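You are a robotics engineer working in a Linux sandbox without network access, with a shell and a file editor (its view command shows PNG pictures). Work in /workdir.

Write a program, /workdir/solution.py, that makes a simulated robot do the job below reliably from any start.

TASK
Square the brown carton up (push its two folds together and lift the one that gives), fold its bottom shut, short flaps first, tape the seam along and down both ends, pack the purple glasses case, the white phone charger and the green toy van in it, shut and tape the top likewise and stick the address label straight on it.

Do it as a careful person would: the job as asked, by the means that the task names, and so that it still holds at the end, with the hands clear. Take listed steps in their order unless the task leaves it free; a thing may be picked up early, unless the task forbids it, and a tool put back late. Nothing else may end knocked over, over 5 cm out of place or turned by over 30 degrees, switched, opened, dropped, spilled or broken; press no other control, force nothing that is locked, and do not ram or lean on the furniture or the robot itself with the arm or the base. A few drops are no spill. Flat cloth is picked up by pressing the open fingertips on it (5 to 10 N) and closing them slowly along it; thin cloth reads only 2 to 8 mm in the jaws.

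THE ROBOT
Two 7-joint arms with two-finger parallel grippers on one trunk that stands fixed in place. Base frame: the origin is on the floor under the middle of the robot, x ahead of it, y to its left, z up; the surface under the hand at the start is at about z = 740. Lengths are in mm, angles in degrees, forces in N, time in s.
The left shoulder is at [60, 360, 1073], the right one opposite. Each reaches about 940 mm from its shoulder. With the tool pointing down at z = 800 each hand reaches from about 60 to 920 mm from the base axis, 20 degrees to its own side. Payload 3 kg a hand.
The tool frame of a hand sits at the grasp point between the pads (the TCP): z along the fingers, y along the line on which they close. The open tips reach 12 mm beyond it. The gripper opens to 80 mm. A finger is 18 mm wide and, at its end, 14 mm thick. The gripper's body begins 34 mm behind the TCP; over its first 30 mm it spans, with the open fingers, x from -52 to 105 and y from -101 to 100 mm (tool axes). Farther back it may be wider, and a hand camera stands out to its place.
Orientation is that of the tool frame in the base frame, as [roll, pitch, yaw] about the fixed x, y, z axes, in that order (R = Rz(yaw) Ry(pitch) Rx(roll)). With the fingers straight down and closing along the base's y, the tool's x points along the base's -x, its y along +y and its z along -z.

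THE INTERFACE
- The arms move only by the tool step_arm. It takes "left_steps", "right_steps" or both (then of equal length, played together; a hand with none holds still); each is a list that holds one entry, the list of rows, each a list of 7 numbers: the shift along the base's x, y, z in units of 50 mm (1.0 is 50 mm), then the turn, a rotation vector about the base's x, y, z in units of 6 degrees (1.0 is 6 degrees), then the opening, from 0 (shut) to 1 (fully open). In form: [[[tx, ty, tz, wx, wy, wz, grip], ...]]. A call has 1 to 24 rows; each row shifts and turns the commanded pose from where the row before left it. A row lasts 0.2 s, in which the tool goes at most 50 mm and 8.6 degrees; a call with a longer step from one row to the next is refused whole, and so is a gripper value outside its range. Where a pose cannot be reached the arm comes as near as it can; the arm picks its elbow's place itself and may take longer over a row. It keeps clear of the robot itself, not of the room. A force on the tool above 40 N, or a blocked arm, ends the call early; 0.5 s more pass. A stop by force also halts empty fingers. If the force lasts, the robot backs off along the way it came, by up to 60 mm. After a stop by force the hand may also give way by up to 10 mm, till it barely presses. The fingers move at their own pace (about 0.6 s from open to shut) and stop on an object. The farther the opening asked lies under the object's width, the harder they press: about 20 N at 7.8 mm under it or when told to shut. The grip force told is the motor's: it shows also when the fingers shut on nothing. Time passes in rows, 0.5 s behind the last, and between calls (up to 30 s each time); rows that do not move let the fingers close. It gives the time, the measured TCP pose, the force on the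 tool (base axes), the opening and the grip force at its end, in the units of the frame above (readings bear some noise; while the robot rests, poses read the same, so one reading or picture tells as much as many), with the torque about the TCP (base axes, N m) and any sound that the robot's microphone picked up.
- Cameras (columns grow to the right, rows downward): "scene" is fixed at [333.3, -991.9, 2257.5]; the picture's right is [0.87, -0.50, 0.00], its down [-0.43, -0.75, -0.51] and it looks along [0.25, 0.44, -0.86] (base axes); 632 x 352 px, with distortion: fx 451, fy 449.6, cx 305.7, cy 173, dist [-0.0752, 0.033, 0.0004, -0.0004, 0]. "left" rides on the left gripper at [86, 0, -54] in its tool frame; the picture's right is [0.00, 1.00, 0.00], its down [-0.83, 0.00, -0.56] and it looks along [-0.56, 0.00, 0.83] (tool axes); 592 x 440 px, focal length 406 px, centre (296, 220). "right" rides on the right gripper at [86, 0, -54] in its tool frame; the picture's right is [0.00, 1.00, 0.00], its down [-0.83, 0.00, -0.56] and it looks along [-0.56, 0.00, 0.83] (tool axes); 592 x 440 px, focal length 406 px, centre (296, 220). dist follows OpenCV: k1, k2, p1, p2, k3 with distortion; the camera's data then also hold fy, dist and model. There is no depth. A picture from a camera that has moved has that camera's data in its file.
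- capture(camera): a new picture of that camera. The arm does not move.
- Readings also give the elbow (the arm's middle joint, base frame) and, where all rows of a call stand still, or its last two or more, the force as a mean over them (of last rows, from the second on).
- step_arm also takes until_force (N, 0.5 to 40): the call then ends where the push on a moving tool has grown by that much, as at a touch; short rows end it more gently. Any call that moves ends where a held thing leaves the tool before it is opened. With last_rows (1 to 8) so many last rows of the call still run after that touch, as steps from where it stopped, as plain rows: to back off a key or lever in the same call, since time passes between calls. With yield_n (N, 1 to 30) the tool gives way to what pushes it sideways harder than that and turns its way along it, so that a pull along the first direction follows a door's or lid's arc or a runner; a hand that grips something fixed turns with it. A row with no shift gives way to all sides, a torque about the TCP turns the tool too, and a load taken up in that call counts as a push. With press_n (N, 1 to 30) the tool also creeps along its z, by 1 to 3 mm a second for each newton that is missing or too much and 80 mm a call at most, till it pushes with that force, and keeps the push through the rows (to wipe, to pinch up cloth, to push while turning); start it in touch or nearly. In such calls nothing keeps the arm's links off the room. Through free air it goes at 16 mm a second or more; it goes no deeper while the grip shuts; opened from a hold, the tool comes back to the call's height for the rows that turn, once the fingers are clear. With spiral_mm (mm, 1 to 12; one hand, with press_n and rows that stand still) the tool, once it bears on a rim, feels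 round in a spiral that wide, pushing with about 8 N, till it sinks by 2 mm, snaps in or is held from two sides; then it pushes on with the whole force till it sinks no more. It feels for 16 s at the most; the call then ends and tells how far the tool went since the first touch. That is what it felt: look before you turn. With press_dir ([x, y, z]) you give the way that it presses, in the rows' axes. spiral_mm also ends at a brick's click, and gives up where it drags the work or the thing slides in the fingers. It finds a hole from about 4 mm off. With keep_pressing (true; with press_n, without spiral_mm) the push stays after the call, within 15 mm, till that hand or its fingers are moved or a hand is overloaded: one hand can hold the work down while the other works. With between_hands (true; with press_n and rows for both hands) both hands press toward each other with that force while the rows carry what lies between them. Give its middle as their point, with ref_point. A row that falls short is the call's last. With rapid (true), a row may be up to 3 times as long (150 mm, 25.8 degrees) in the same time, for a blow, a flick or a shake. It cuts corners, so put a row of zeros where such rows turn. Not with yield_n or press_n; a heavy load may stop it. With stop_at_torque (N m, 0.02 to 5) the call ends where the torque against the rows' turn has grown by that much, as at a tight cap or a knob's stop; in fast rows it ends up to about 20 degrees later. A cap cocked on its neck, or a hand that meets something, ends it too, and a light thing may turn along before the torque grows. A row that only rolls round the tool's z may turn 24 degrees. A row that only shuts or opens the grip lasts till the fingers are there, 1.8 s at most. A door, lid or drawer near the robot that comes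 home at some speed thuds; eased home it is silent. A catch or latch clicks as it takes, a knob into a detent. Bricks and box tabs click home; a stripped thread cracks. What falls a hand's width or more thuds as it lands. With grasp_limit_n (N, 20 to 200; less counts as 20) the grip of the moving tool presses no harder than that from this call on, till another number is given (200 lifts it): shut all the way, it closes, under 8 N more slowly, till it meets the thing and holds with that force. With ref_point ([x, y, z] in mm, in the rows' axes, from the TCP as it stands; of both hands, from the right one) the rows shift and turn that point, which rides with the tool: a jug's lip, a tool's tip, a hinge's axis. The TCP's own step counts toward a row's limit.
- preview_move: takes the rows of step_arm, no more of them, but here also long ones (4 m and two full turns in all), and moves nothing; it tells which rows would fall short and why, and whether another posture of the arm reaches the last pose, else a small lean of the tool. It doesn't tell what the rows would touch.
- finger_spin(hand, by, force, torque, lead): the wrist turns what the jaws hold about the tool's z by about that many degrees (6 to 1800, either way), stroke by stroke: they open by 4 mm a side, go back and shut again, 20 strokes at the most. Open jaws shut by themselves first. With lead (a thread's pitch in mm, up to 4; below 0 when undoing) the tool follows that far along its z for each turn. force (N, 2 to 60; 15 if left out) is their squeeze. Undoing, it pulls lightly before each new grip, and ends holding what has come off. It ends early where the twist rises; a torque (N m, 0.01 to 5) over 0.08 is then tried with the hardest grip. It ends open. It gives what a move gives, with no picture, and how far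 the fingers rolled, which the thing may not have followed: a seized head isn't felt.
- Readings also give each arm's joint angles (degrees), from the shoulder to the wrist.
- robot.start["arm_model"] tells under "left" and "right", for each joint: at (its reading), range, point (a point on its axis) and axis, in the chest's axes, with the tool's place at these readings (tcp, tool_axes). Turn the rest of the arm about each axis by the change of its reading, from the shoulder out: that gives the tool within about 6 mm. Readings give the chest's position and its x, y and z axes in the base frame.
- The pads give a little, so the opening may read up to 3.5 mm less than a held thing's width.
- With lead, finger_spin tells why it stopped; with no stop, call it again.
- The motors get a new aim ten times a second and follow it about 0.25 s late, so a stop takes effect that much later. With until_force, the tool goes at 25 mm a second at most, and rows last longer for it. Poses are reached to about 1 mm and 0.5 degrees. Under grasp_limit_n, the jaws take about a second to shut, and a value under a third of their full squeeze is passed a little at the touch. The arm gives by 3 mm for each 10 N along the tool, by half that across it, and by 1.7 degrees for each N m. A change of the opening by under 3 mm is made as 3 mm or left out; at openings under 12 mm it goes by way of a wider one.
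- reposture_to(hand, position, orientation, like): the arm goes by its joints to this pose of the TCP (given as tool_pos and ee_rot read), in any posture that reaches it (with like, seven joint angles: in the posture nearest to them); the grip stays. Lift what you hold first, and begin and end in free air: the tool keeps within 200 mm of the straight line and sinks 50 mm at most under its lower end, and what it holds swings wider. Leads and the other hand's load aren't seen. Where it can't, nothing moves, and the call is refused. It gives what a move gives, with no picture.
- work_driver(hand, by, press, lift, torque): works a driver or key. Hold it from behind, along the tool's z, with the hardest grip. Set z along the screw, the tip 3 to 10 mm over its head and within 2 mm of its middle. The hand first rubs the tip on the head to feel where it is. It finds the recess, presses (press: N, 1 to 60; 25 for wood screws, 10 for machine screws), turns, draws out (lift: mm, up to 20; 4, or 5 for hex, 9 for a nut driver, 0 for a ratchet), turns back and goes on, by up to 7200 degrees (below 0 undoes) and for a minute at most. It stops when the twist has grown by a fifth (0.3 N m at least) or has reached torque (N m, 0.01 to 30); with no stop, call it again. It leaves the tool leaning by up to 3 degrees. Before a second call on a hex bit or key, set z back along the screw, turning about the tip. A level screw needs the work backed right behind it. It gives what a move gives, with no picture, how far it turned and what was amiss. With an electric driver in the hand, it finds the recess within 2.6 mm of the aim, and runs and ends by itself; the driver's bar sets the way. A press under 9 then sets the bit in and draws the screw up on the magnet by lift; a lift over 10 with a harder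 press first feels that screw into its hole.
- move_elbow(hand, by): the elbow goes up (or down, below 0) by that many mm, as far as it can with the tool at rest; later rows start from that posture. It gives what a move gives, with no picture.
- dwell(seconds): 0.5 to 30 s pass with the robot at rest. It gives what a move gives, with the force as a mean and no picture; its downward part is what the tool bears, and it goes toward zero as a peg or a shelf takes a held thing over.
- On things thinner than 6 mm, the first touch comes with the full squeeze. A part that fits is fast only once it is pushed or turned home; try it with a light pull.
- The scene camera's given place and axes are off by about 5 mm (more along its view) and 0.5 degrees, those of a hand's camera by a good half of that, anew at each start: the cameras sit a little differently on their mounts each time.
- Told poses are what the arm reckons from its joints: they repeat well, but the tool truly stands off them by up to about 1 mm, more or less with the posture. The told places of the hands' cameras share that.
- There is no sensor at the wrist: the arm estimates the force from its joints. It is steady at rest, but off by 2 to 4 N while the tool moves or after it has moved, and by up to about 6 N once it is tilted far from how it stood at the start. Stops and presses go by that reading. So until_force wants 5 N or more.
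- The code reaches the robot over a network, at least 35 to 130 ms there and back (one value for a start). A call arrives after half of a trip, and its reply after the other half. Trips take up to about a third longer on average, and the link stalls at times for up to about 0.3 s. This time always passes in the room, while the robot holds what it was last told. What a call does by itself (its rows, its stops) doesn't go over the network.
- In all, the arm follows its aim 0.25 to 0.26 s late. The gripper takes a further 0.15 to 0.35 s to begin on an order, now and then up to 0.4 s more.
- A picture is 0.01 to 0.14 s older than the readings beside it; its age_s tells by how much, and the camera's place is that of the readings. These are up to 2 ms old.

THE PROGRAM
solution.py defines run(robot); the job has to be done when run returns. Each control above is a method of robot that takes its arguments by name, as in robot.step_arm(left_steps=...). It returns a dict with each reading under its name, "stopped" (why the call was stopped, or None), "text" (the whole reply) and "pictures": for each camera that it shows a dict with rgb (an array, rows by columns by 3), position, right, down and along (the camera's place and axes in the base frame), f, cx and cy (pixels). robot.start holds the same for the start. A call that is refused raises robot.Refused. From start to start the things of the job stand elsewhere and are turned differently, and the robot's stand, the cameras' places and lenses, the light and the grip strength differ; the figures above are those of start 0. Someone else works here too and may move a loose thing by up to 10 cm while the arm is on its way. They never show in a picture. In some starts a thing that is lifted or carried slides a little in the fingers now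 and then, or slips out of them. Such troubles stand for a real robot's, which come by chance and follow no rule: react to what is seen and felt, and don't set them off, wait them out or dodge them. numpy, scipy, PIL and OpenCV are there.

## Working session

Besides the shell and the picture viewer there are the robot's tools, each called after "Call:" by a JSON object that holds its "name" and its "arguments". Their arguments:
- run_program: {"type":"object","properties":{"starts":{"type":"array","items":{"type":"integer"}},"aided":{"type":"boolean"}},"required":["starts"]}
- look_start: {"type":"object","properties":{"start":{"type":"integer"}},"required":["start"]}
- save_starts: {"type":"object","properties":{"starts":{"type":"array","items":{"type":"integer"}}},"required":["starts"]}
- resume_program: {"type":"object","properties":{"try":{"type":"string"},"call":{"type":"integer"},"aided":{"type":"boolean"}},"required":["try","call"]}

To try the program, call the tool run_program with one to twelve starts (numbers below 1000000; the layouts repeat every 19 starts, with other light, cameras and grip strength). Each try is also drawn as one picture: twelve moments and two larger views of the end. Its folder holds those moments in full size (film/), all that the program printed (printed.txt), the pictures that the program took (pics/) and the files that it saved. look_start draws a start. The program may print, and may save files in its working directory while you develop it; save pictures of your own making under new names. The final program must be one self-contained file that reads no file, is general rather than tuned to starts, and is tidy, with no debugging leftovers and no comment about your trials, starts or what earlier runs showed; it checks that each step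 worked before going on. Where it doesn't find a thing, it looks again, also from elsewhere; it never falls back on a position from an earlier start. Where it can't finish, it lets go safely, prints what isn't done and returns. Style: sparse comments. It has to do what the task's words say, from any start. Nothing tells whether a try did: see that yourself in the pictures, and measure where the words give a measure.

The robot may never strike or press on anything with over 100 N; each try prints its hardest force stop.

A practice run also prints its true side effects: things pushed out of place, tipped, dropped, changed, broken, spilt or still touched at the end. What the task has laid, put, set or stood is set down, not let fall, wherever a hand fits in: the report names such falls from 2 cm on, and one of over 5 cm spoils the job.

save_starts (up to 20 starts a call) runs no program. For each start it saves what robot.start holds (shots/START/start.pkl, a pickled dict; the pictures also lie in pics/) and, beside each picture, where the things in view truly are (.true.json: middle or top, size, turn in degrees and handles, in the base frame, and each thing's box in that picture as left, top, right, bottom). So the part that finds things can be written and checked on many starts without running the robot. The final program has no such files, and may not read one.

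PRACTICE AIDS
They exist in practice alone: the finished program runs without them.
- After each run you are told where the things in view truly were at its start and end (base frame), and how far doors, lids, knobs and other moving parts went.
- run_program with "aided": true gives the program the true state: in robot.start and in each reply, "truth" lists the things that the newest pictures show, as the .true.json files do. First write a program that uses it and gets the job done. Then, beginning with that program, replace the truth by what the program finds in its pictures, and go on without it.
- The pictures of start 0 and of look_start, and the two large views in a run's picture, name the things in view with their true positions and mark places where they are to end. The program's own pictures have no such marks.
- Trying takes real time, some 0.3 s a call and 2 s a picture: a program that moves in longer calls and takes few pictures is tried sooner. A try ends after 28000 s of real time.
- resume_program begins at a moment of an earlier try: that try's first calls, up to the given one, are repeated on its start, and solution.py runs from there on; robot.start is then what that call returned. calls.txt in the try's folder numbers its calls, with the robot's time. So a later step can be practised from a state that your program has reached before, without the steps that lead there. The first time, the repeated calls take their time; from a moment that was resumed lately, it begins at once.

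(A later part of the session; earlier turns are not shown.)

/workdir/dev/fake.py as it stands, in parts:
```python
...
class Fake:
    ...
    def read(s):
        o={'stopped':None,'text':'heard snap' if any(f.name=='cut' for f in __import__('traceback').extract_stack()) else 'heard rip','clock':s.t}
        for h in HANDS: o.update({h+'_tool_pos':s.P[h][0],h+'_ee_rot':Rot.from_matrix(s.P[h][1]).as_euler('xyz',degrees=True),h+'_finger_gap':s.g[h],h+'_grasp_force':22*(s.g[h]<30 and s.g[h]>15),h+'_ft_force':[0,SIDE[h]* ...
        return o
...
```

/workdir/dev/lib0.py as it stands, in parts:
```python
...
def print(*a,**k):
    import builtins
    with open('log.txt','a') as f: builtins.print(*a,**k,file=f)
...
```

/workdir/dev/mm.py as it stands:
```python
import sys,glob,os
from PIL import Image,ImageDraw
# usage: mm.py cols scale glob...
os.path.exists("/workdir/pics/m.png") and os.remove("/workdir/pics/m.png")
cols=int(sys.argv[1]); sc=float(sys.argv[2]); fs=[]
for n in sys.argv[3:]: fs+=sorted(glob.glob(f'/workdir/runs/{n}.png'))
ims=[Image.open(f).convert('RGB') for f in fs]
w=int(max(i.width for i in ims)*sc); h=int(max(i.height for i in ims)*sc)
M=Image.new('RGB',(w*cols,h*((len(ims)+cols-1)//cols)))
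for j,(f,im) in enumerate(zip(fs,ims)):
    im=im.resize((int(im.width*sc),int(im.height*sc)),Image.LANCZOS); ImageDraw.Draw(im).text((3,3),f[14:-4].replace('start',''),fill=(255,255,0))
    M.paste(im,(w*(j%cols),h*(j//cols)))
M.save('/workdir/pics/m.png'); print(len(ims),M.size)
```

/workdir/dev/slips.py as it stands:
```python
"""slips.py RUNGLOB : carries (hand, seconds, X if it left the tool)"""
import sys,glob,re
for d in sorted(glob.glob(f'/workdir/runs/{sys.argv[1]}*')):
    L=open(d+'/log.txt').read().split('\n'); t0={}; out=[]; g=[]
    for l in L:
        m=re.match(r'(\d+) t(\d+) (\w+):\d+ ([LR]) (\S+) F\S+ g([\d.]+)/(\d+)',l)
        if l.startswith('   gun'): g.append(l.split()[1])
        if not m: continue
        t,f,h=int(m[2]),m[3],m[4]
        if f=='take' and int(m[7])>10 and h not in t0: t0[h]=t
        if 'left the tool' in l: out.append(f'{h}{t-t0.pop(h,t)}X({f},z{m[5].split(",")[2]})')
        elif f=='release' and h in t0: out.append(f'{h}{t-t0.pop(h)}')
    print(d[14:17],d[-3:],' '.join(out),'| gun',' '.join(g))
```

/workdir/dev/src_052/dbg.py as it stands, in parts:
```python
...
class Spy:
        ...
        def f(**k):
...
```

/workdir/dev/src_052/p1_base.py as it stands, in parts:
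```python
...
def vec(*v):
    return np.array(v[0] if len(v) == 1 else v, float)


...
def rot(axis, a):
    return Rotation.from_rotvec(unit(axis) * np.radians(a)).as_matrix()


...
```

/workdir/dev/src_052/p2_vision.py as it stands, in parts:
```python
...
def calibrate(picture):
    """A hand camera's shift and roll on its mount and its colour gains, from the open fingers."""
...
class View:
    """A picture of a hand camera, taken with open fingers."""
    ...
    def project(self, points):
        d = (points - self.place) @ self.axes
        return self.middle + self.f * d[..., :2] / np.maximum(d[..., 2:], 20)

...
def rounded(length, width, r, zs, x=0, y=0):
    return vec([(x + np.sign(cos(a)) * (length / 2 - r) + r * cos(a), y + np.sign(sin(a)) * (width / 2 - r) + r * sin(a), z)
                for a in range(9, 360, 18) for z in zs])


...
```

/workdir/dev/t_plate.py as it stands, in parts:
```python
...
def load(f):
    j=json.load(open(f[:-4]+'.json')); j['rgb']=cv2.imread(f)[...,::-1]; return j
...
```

View /workdir/pics/m.png

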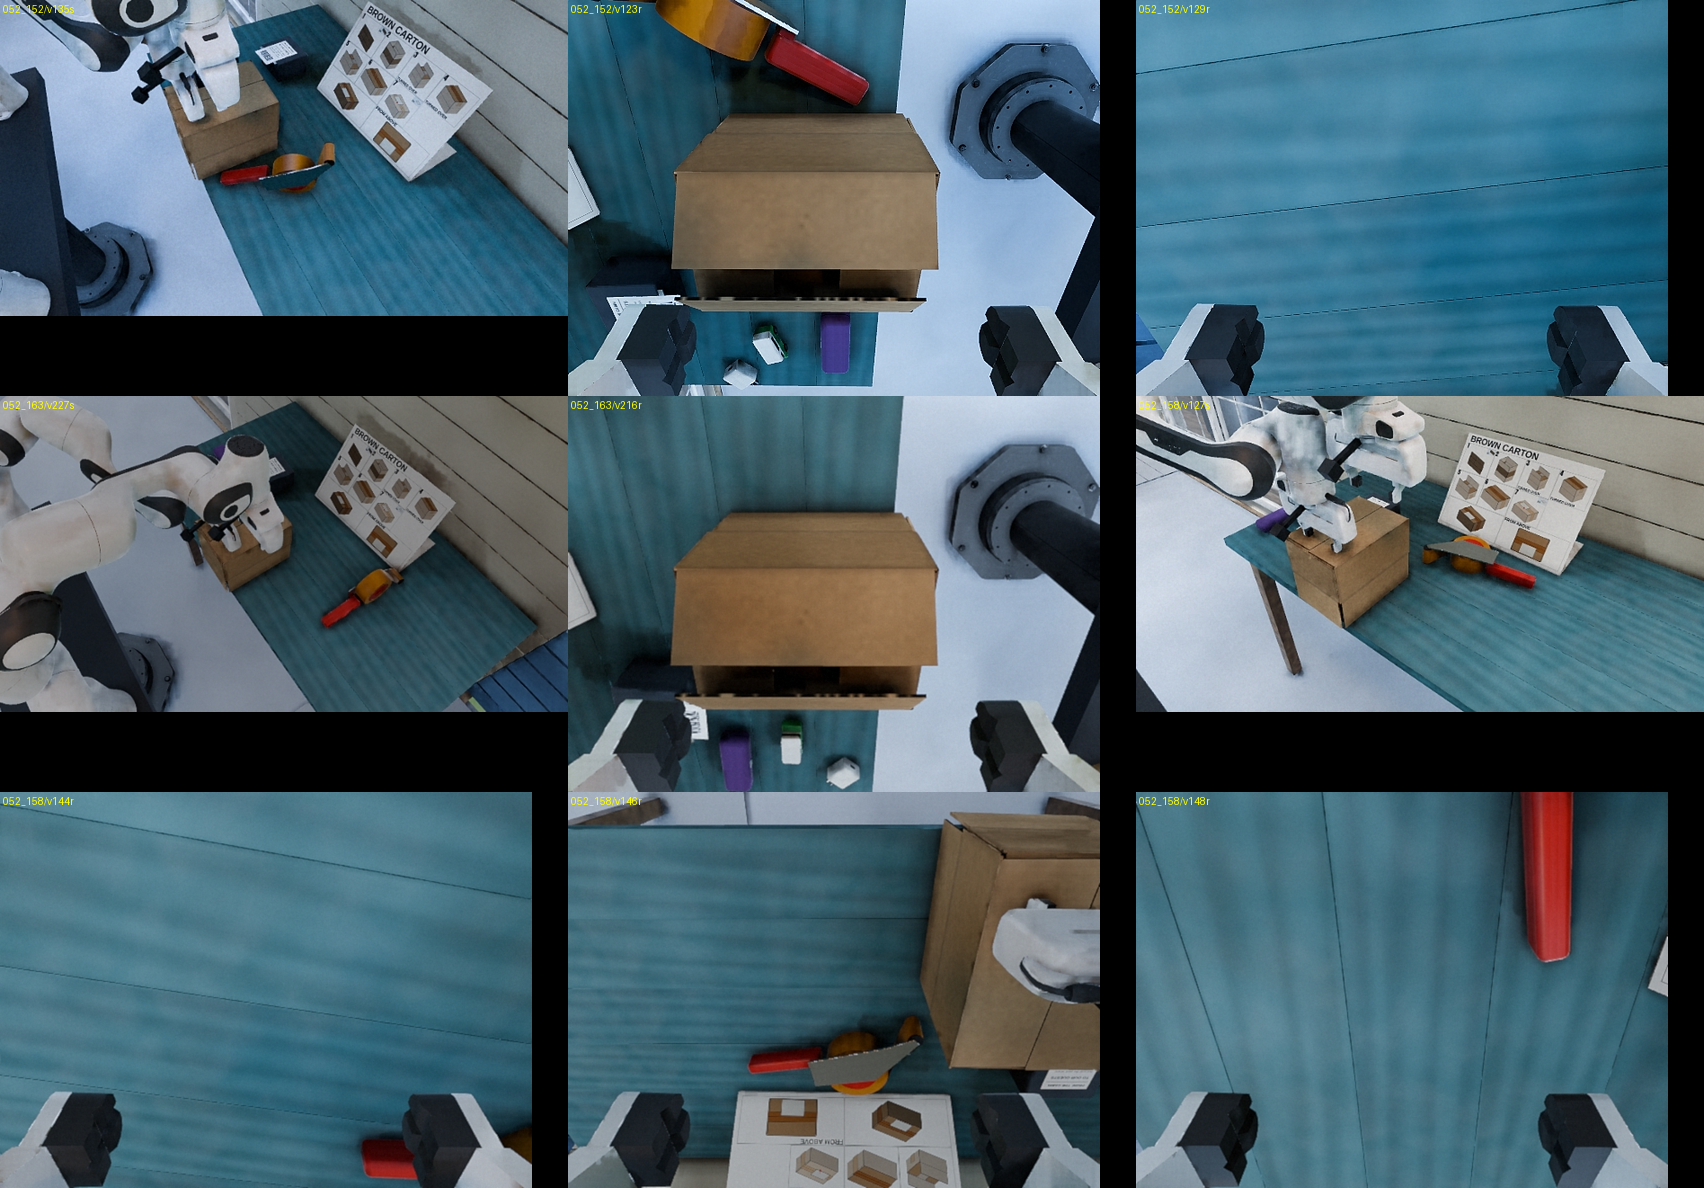

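```bash
cd /workdir; python3 dev/slips.py 04[89] | grep X; python3 dev/slips.py 05[01] | grep X; for r in 052_start163 052_start162 052_start157 052_start152; do echo "## $r"; grep -B4 "left the tool" runs/$r/log.txt | grep -v "own drop" | grep -E "^[0-9]+ t|gun 0" | sed -E 's/ q-?[0-9]+(,-?[0-9]+){6}//' | cut -c1-130 | grep -E "take|gun|put:" ; done
```

```text
048 115 L3 L10 L11 R7X(tape,z976) R65 L21 L15 L16 R59 | gun 80 82 81 78 76
048 122 L9 L1X(take,z823) L10 L14 R63 L19 L15 L34 L18 R66 | gun 72 72 70 70
051 115 L10 L12 R6 R27 R19X(put,z908) R4X(take_gun,z858) R25 R16X(bring_gun,z1087) | gun 155 97 147 93 152 151 94 149 94
051 124 L10 L14 R11X(bring_gun,z1070) | gun 98
## 052_start163
70 t120 put:207 L 814,282,846 F0,1,-0 g53.9/29 |  
71 t122 put:207 L 814,281,844 F-1,1,2 g66.1/0 |  
72 t124 put:207 L 814,281,844 F-0,1,2 g0.0/22 |  
200 t386 bring_gun:555 R 818,-164,1067 F1,-2,-4 g22.0/28 | @650,-133,927 bf0 heard: thud
201 t387 bring_gun:555 R 813,-129,1060 F1,-2,-3 g22.0/28 | @650,-134,927 bf0 
   gun 0.000
203 t390 bring_gun:558 R 729,-471,1000 F3,-0,-1 g22.0/28 | @650,-134,927 bf0 
204 t392 put:207 R 734,-474,991 F2,-1,1 g0.0/22 |bbf85 fbf85 @650,-134,927 bf0 stopped in row 2 (right hand): the held thing left 
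## 052_start162
7 t14 take:191 L 776,65,774 F-1,-1,2 g60.1/0 | @703,-319,747 bf-81 
8 t16 take:193 L 776,65,774 F-1,-1,2 g34.8/45 | @703,-319,747 bf-81 
9 t17 take:197 L 768,45,824 F-0,0,2 g19.0/0 | @703,-319,747 bf-81 stopped in row 4 (left hand): the held thing left the tool; the 
124 t264 take:191 R 767,-607,768 F1,-0,0 g50.1/0 | @648,-132,927 bf0 
125 t266 take:193 R 767,-606,769 F-1,0,1 g22.0/45 | @648,-132,927 bf0 
126 t267 take:197 R 767,-606,769 F-0,1,2 g22.0/44 | @648,-132,927 bf0 
   gun 0.252
128 t270 take_gun:537 R 724,-588,824 F2,-1,-1 g0.0/35 |bbf85 fbf85 @649,-132,927 bf0 stopped in row 7 (right hand): the held thing
153 t314 bring_gun:555 R 719,-477,995 F2,-2,-4 g22.0/45 | @648,-131,927 bf0 
154 t316 bring_gun:555 R 719,-477,995 F4,-2,-0 g34.1/0 | @648,-131,927 bf0 
155 t318 bring_gun:555 R 719,-477,995 F2,-0,1 g22.0/46 | @648,-131,927 bf0 
188 t380 take:191 R 785,-597,771 F0,0,1 g50.1/0 | @648,-132,927 bf0 
189 t383 take:193 R 784,-596,770 F1,-1,-0 g22.0/45 | @648,-132,927 bf0 
190 t384 take:197 R 784,-596,770 F1,-1,2 g22.0/45 | @648,-132,927 bf0 
   gun 0.248
192 t388 take_gun:537 R 665,-549,874 F0,-1,-1 g0.0/35 |bbf85 fbf85 @648,-132,927 bf0 stopped in row 15 (right hand): the held thin
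## 052_start157
135 t264 take:191 R 714,-619,768 F-1,-1,-0 g49.9/0 | @648,-134,927 bf0 
136 t266 take:193 R 714,-619,769 F-0,0,-0 g22.0/45 | @648,-134,927 bf0 
137 t267 take:197 R 714,-619,769 F-0,-0,-0 g22.0/45 | @648,-134,927 bf0 
   gun 0.246
139 t269 take_gun:537 R 707,-602,844 F1,-1,0 g0.0/32 |bbf85 fbf85 @648,-135,927 bf0 stopped in row 6 (right hand): the held thing 
## 052_start152
107 t231 take:193 R 724,-628,769 F-0,1,0 g22.0/33 | @650,-132,927 bf0 
108 t232 take:197 R 724,-628,769 F-1,1,2 g22.0/34 | @650,-132,927 bf0 
   gun 0.257
110 t236 take_gun:537 R 592,-557,951 F0,2,-3 g22.0/33 | @650,-133,927 bf0 
111 t240 bring_gun:555 R 727,-475,998 F-1,-1,0 g0.0/23 |bbf85 fbf85 @651,-132,927 bf1 stopped in row 12 (right hand): the held thi
```

```bash
cd /workdir; for s in 154 155 158; do echo "## $s"; grep -B7 "DROPPED right" runs/052_start$s/log.txt | grep -E "^[0-9]+ t|DROP" | sed -E 's/ q-?[0-9]+(,-?[0-9]+){6}//' | cut -c1-130; done; ls runs/052_start155/film runs/052_start155/pics | head -40; tail -5 runs/052_start155/calls.txt
```

```text
## 154
107 t228 up_far_end:62 R 788,-137,1063 F1,-2,-3 g21.9/38 | @647,-134,927 bf1 
108 t231 up_far_end:63 R 775,-137,1090 F5,-1,-6 g22.1/37 | @647,-134,927 bf1 heard: rip
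109 t235 up_far_end:70 R 788,-136,1129 F0,-1,-2 g21.9/37 | @647,-134,927 bf1 heard: rip
110 t235 up_far_end:72 R 789,-136,1126 F0,-1,-2 g21.9/37 | @647,-134,927 bf1 
111 t237 up_far_end:72 R 788,-136,1126 F0,-1,2 g35.0/4 | @647,-134,927 bf1 heard: rip, snap
112 t239 up_far_end:72 R 788,-136,1126 F1,-1,4 g34.0/33 | @647,-134,927 bf1 heard: rip
DROPPED right
153 t315 bring_gun:555 R 815,-140,1062 F0,-2,-3 g21.9/37 | @651,-139,927 bf1 
155 t316 up_far_end:62 R 792,-140,1063 F1,-2,-3 g21.9/37 | @651,-139,927 bf1 
156 t319 up_far_end:63 R 779,-140,1091 F5,-2,-5 g22.1/37 | @651,-139,927 bf1 heard: rip
157 t321 up_far_end:70 R 784,-140,1126 F0,-2,-4 g21.9/38 | @651,-139,927 bf1 heard: rip
158 t323 up_far_end:70 R 783,-140,1125 F-0,-2,0 g34.0/0 | @651,-139,927 bf1 heard: snap, thud
159 t325 up_far_end:70 R 783,-140,1126 F-0,-2,0 g0.0/28 | @651,-139,927 bf1 
DROPPED right
## 155
103 t219 take:193 R 710,-621,769 F-0,0,3 g22.1/44 | @650,-132,927 bf0 
104 t220 take:197 R 710,-621,769 F-0,-0,3 g22.1/44 | @650,-132,927 bf0 
106 t225 take_gun:537 R 619,-540,951 F-1,-0,-4 g22.1/44 | @650,-132,927 bf0 
107 t226 bring_gun:555 R 609,-500,970 F-2,1,-4 g22.1/44 | @650,-132,927 bf0 
108 t228 bring_gun:555 R 609,-499,970 F-2,0,-0 g33.9/0 | @650,-132,927 bf0 heard: thud, thud
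109 t230 bring_gun:555 R 609,-499,971 F-2,0,0 g0.0/34 | @650,-132,927 bf0 
DROPPED right
## 158
97 t210 take_gun:537 R 605,-610,952 F0,-1,-5 g21.9/36 | @649,-208,927 bf0 
98 t215 bring_gun:555 R 818,-244,1069 F0,-2,-3 g21.9/36 | @649,-208,927 bf0 
99 t216 bring_gun:555 R 814,-209,1061 F-1,-1,-2 g21.9/36 | @649,-208,927 bf0 
101 t217 up_far_end:62 R 805,-208,1062 F-0,-3,-4 g21.9/36 | @649,-208,927 bf0 
102 t219 up_far_end:62 R 805,-208,1062 F0,-3,-1 g34.0/0 | @649,-208,927 bf0 heard: thud
103 t221 up_far_end:62 R 806,-209,1062 F0,-4,0 g0.0/28 | @649,-208,927 bf0 
DROPPED right
runs/052_start155/film:
00_0s.png
01_26s.png
02_53s.png
03_75s.png
04_103s.png
05_134s.png
06_174s.png
07_217s.png
08_259s.png
09_299s.png
10_351s.png
11_410s.png

runs/052_start155/pics:
000_left.json
000_left.png
000_right.json
000_right.png
000_scene.json
000_scene.png
002_left.json
002_left.png
003_right.json
003_right.png
006_left.json
006_left.png
019_left.json
019_left.png
033_right.json
033_right.png
041_left.json
041_left.png
042_right.json
042_right.png
053_left.json
053_left.png
054_right.json
054_right.png
068_left.json
224 402.5 s step_arm
225 404.6 s reposture_to
226 406.6 s step_arm
227 407.9 s step_arm
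228 409.9 s reposture_to
```

```bash
cd /workdir; grep -E "^(19[0-9]|20[0-5]) " runs/052_start163/log.txt | sed -E 's/ q-?[0-9]+(,-?[0-9]+){6}//' | cut -c1-150; ls runs/052_start163/v19*png runs/052_start163/v20*png; python3 dev/mm.py 3 0.9 '052_start163/v198r' '052_start163/v202r' '052_start163/v20[5-7]?'; python3 -c "
import json
for n in ('198r','202r'):
    print(json.load(open('/workdir/runs/052_start163/v%s.json'%n))['truth'].get('red tape gun'))"
```

```text
190 t363 tape:569 L 570,-132,941 F-4,0,14 g78.8/0 | @650,-133,927 bf0 
191 t364 tape:569 L 570,-132,941 F-4,1,16 g78.8/0 | @650,-133,927 bf0 
192 t368 look_from:115 R 771,-523,939 F0,-0,1 g80.1/0 | @650,-133,927 bf0 
194 t370 grip_gun:511 R 784,-522,827 F-2,0,-1 g50.0/0 | @650,-133,927 bf0 
195 t373 take:191 R 778,-523,768 F-0,-1,1 g50.0/0 | @650,-133,927 bf0 
196 t375 take:193 R 778,-524,767 F0,-1,1 g22.0/28 | @650,-133,927 bf0 
197 t376 take:197 R 778,-524,767 F0,-1,0 g22.0/28 | @650,-133,927 bf0 
199 t381 take_gun:537 R 628,-460,950 F0,0,-6 g22.0/28 | @650,-133,927 bf0 
200 t386 bring_gun:555 R 818,-164,1067 F1,-2,-4 g22.0/28 | @650,-133,927 bf0 heard: thud
201 t387 bring_gun:555 R 813,-129,1060 F1,-2,-3 g22.0/28 | @650,-134,927 bf0 
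203 t390 bring_gun:558 R 729,-471,1000 F3,-0,-1 g22.0/28 | @650,-134,927 bf0 
204 t392 put:207 R 734,-474,991 F2,-1,1 g0.0/22 |bbf85 fbf85 @650,-134,927 bf0 stopped in row 2 (right hand): the held thing left the tool; the comman
runs/052_start163/v193r.png
runs/052_start163/v198r.png
runs/052_start163/v202r.png
runs/052_start163/v205s.png
runs/052_start163/v206l.png
runs/052_start163/v207r.png
5 (1704, 792)
{'name': 'red tape gun', 'centre': [814.0, -499.0, 769.0], 'size': [307.0, 125.0, 58.0], 'yaw': 10.0, 'tilt': 0, 'foot_top_z': [740.0, 798.0], 'handles': [[724.0, -532.0, 769.0]]}
{'name': 'red tape gun', 'centre': [832.0, -137.0, 899.0], 'size': [307.0, 125.0, 58.0], 'yaw': -58.0, 'tilt': 89, 'foot_top_z': [745.0, 1053.0], 'handles': [[814.0, -137.0, 993.0]]}
```

View /workdir/pics/m.png

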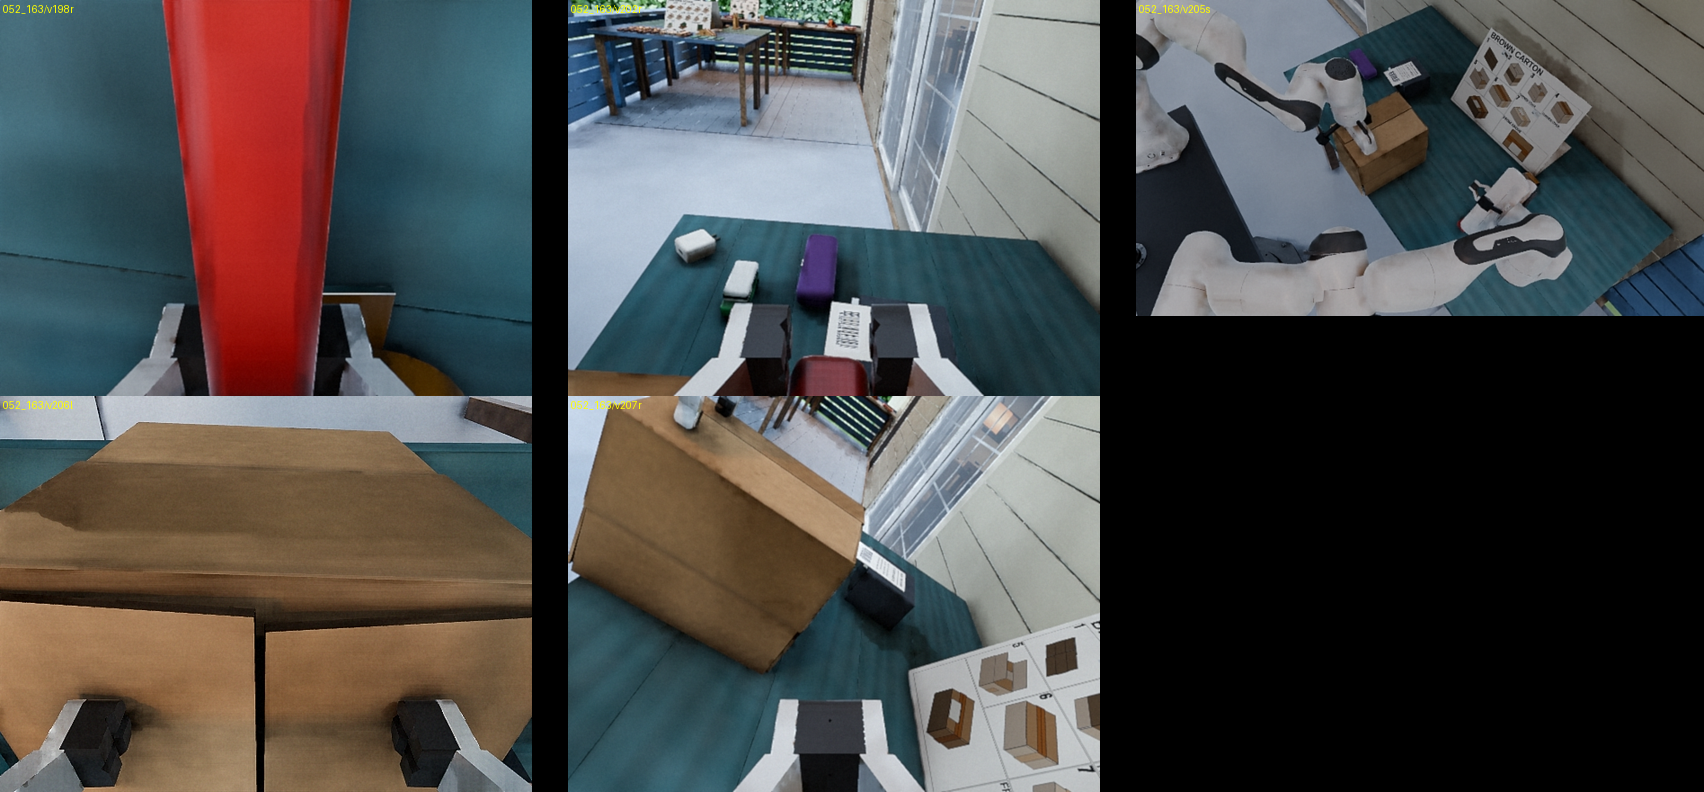

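```bash
cd /workdir; grep -A14 "left the tool" runs/052_start159/log.txt | grep -v own | tail -32 | sed -E 's/ q-?[0-9]+(,-?[0-9]+){6}//' | cut -c1-140; grep -E "see (toy|charger|glasses)|FAILED" runs/052_start159/log.txt | tail -12 | cut -c1-140; ls runs/052_start159/v*l.png | tail -8
```

```text
--
41 t69 release:214 R 536,-490,1236 F-0,0,-0 g80.1/0 |  
42 t69 let_go:861 R 536,-490,1236 F-0,0,-0 g80.1/0 |  
43 t70 let_go:864 R 536,-490,1176 F0,2,1 g80.1/0 | @656,-284,747 bl73 
44 t73 release:214 L 701,226,926 F-1,1,1 g25.0/0 | @656,-284,747 bl73 
45 t75 let_go:861 L 702,226,1100 F-1,-0,2 g25.0/0 |  
46 t77 let_go:864 L 536,170,1176 F0,1,2 g25.0/0 |  
47 t81 look_from:115 L 653,45,901 F-1,0,1 g80.1/0 | @652,-283,747 bf73 
   see glasses case 0.90 [763.1 238.2  36.2] true ([698.0, 249.0, 758.0], 124.0, 0) 0.1s
49 t84 look_from:115 L 757,234,902 F-0,-0,1 g80.1/0 | @656,-284,747 bl73 
   see glasses case 0.94 [697.4 248.1 123.8] true ([698.0, 249.0, 758.0], 124.0, 0) 0.0s
51 t87 look_from:115 L 711,228,901 F1,0,2 g80.1/0 | @656,-284,747 bl73 
   see glasses case 0.93 [698.6 247.7 123.8] true ([698.0, 249.0, 758.0], 124.0, 0) 0.0s
53 t89 pick:229 L 708,234,824 F-0,1,0 g74.9/0 | @652,-283,747 bf73 
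54 t92 take:191 L 694,254,769 F-1,-1,2 g74.9/0 | @652,-283,747 bf73 
--
267 t555 put:207 L 767,153,829 F-1,-0,1 g0.0/31 |btf-44 ftf-45 @654,-131,742 bf0 heard: thud stopped in row 11 (left hand): the held thing l
FAILED stopped in row 11 (left hand): the held thing left the tool; the commanded pose is now the measured one
271 t558 release:214 R 624,-404,1224 F-0,0,-0 g79.6/0 |btf-44 @654,-131,742 bf0 
272 t558 let_go:861 R 624,-404,1224 F-0,0,-0 g79.6/0 |btf-44 @654,-131,742 bf0 
273 t561 let_go:864 R 536,-490,1176 F-1,1,0 g79.6/0 |btf-44 @654,-131,742 bf0 
274 t563 release:214 L 774,160,887 F-1,0,-0 g25.0/0 |btf-44 @654,-131,742 bf0 
275 t566 let_go:861 L 774,161,1099 F-1,1,-0 g25.0/0 |btf-44 ftf-45 @654,-131,843 tf0 
276 t568 let_go:864 L 536,170,1176 F0,2,1 g25.0/0 |btf-44 ftf-45 @654,-131,843 tf0 
277 t574 look_from:115 L 754,130,945 F1,1,3 g80.1/0 |btf-44 @655,-131,746 bl-88 
278 t575 look_from:115 L 754,130,905 F-1,2,2 g80.1/0 |btf-44 @654,-131,742 bf0 
   see toy van 0.66 [821.  124.7  42.1] true ([819.0, 126.0, 759.0], 42.0, 96) 0.1s
280 t581 look_from:115 L 572,113,1164 F1,1,0 g80.1/0 R 536,-430,1176 F-0,-2,0 g79.6/0 q-15,-15,6,119,2,75,-10 |btf-44 ftf-45 @654,-131,843 t
281 t582 look_from:115 L 536,111,1177 F-1,1,1 g80.1/0 R 536,-430,1176 F-0,-0,2 g79.6/0 q-15,-15,6,119,2,75,-10 |btf-44 ftf-45 @654,-131,843 
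   see toy van 0.84 [823.  128.6  42.2] true ([819.0, 126.0, 759.0], 42.0, 96) 0.0s
284 t588 look_from:115 L 806,115,906 F0,1,3 g80.1/0 |btf-44 @654,-131,742 bf0 
   see toy van 0.67 [822.  122.8  43.5] true ([819.0, 126.0, 759.0], 42.0, 96) 0.2s
FAILED the toy van could not be located
   see toy van 0.67 [790.1 165.4  46.2] true ([787.0, 169.0, 759.0], 45.0, 96) 0.1s
   see toy van 0.85 [791.3 170.4  44.7] true ([787.0, 169.0, 759.0], 45.0, 96) 0.0s
   see toy van 0.67 [789.5 164.7  44.1] true ([787.0, 169.0, 759.0], 45.0, 96) 0.1s
   see toy van 0.84 [790.5 169.7  44.6] true ([787.0, 169.0, 759.0], 45.0, 96) 0.1s
   see toy van 0.67 [789.3 165.1  46.2] true ([787.0, 169.0, 759.0], 45.0, 96) 0.1s
   see toy van 0.84 [791.7 170.8  44.9] true ([787.0, 169.0, 759.0], 45.0, 96) 0.0s
   see toy van 0.68 [789.7 164.8  46.2] true ([787.0, 169.0, 759.0], 45.0, 96) 0.1s
   see toy van 0.85 [791.  169.8  44.5] true ([787.0, 169.0, 759.0], 45.0, 96) 0.0s
   see toy van 0.67 [789.3 164.5  44.1] true ([787.0, 169.0, 759.0], 45.0, 96) 0.1s
   see toy van 0.84 [789.4 168.5  43.7] true ([787.0, 169.0, 759.0], 45.0, 96) 0.0s
FAILED the toy van could not be located
runs/052_start159/v470l.png
runs/052_start159/v473l.png
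runs/052_start159/v476l.png
runs/052_start159/v479l.png
runs/052_start159/v482l.png
runs/052_start159/v485l.png
runs/052_start159/v488l.png
runs/052_start159/v491l.png
```

```bash
cd /workdir; cat > dev/lie.py <<'E'
import sys,glob,json,cv2,numpy as np
src=''.join(open(f'/workdir/src/{p}.py').read() for p in ('p1_base','p2_vision','p3_plan','p4_job')); exec(src)
def pic(f):
    j=json.load(open(f[:-4]+'.json')); j['rgb']=cv2.imread(f)[...,::-1]; return j
def views(run,h='r'):
    fs=sorted(glob.glob(f'/workdir/runs/{run}/v*{h}.png')); cal=calibrate(pic(fs[0]))
    return {f[-8:-5]:(f,cal) for f in fs}
def V(e): return View(pic(e[0]),e[1])
E
cat > /tmp/a.py <<'E'
exec(open('/workdir/dev/lie.py').read())
for run in ('052_start152','052_start163','052_start158','051_start124','051_start115'):
    vs=views(run); seen=set(); out=[]
    for n,e in vs.items():
        j=pic(e[0]); t=j['truth'].get('red tape gun')
        if t and t['tilt']>20:
            k=tuple(np.round(vec(j['position'])/30))
            if k in seen: continue
            seen.add(k); out.append((n,[int(x) for x in j['position']],t['centre'],t['yaw'],t['tilt']))
    print(run); [print('  ',o) for o in out]
E
python3 /tmp/a.py
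```

```text
052_start152
   ('114', [687, -534, 1069], [717.0, -325.0, 789.0], -31.0, 90)
   ('123', [619, -363, 1228], [717.0, -325.0, 789.0], -31.0, 90)
   ('137', [513, -278, 1154], [717.0, -325.0, 789.0], -31.0, 90)
   ('152', [633, -617, 1001], [717.0, -325.0, 789.0], -31.0, 90)
   ('154', [448, -431, 1230], [717.0, -325.0, 789.0], -31.0, 90)
   ('156', [512, -601, 1153], [717.0, -325.0, 789.0], -31.0, 90)
052_start163
   ('202', [806, -190, 1139], [832.0, -137.0, 899.0], -58.0, 89)
   ('207', [693, -532, 1062], [860.0, -479.0, 786.0], 0.0, 90)
   ('221', [690, -539, 1002], [860.0, -479.0, 786.0], 0.0, 90)
   ('225', [515, -599, 1154], [860.0, -479.0, 786.0], 0.0, 90)
052_start158
   ('100', [805, -270, 1140], [835.0, -208.0, 1020.0], -6.0, 89)
   ('121', [618, -735, 1001], [919.0, -428.0, 767.0], 102.0, 176)
   ('123', [447, -430, 1229], [919.0, -428.0, 767.0], 102.0, 176)
   ('125', [511, -600, 1153], [919.0, -428.0, 767.0], 102.0, 176)
   ('129', [511, -353, 1153], [919.0, -428.0, 767.0], 102.0, 176)
   ('144', [617, -735, 1001], [919.0, -428.0, 767.0], 102.0, 176)
   ('148', [828, -473, 1001], [919.0, -428.0, 767.0], 102.0, 176)
   ('150', [812, -476, 1001], [919.0, -428.0, 767.0], 102.0, 176)
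   ('181', [821, -398, 852], [919.0, -428.0, 767.0], 102.0, 176)
051_start124
   ('115', [812, -238, 1149], [977.0, -286.0, 767.0], -94.0, 176)
   ('130', [673, -597, 1001], [989.0, -284.0, 767.0], -95.0, 175)
051_start115
   ('124', [806, -194, 1141], [835.0, -134.0, 1020.0], -10.0, 89)
   ('215', [807, -197, 1142], [835.0, -136.0, 1021.0], -12.0, 89)
```

```bash
cd /workdir; cat > /tmp/a.py <<'E'
exec(open('/workdir/dev/lie.py').read())
ims=[]
L=[('052_start152','137',270,21.9),('052_start152','154',270,21.9),('052_start163','221',90,6.8),('052_start163','225',90,6.8),('052_start158','129',180,4.2),('052_start158','123',180,4.2),('051_start124','130',180,4.2),('052_start158','003',0,0),('052_start163','193',0,0)]
for run,n,roll,pitch in L:
    e=views(run)[n]; v=V(e); j=pic(e[0]); t=j['truth']['red tape gun']
    A=rot(Z,t['yaw'])@rot(Y,-pitch*(1 if roll!=180 else 1))@rot(X,roll)
    if roll==90: A=rot(Z,t['yaw'])@rot(Y,-pitch)@rot(X,roll)
    W=lambda P:(vec(P)-vec(-34,-9,29))@A.T+vec(t['centre'])
    im=np.ascontiguousarray(j['rgb']).copy()
    for part in (rounded(110,110,55,(5,55)),rounded(132,21.5,6,(16,43),-120.5,-27),rounded(24,24,12,(5,55),107.5,-61)):
        cv2.polylines(im,[cv2.convexHull(np.int32(v.project(W(part))))],True,(255,255,0),1)
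    P=[(-72,-42,0),(-72,10,0),(0,22,0),(120,-45,0),(120,-73,0)]
    cv2.polylines(im,[np.int32(v.project(W(P)))],True,(255,0,255),1)
    h,s,val=v.hsv; m=(h>15)&(h<52)&(s>.8)
    c=v.project(W([(0,0,29)]))[0].astype(int); x0=np.clip(c[0]-170,0,592-340); y0=np.clip(c[1]-130,0,440-260)
    a=im[y0:y0+260,x0:x0+340]; b=np.uint8(np.dstack([np.clip(s,0,1)*255*((h>15)&(h<52))]*3))[y0:y0+260,x0:x0+340]
    ims.append(np.hstack([a,b]))
ims.append(ims[0]*0)
M=np.vstack([np.hstack(ims[i:i+2]) for i in range(0,10,2)]); cv2.imwrite('/workdir/pics/m.png',M[...,::-1])
E
python3 /tmp/a.py
```

```text
Traceback (most recent call last):
  File "/tmp/a.py", line 5, in <module>
    e=views(run)[n]; v=V(e); j=pic(e[0]); t=j['truth']['red tape gun']
                                            ~~~~~~~~~~^^^^^^^^^^^^^^^^
KeyError: 'red tape gun'
```

View /workdir/pics/m.png

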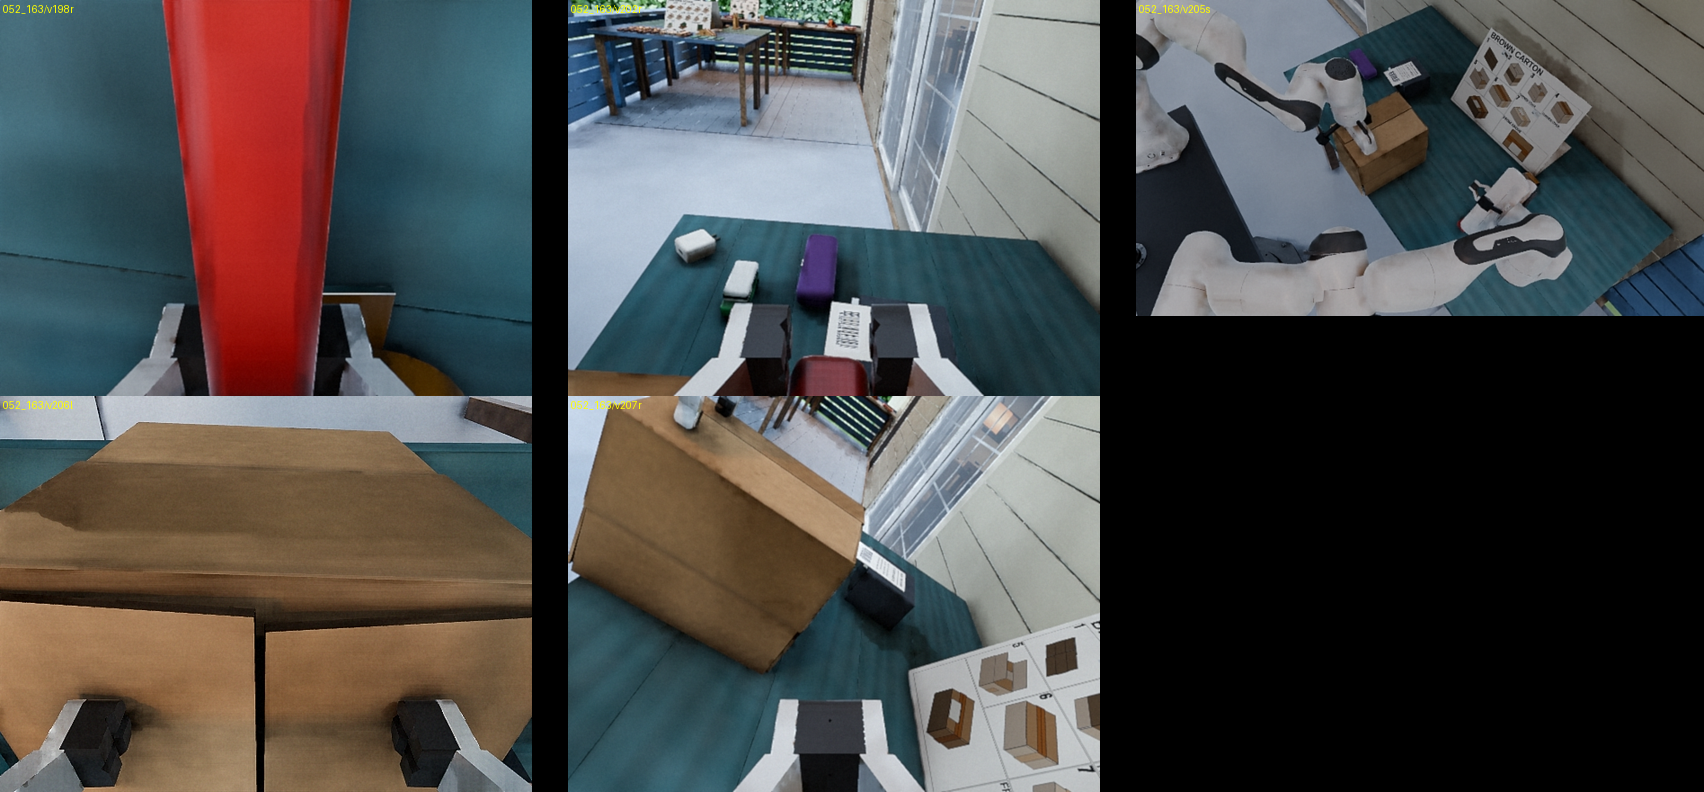

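```bash
cd /workdir; sed -i "s/('052_start158','003',0,0),//; s/ims.append(ims\[0\]\*0)//; s/range(0,10,2)/range(0,8,2)/" /tmp/a.py; python3 /tmp/a.py && echo ok
```

```text
ok
```

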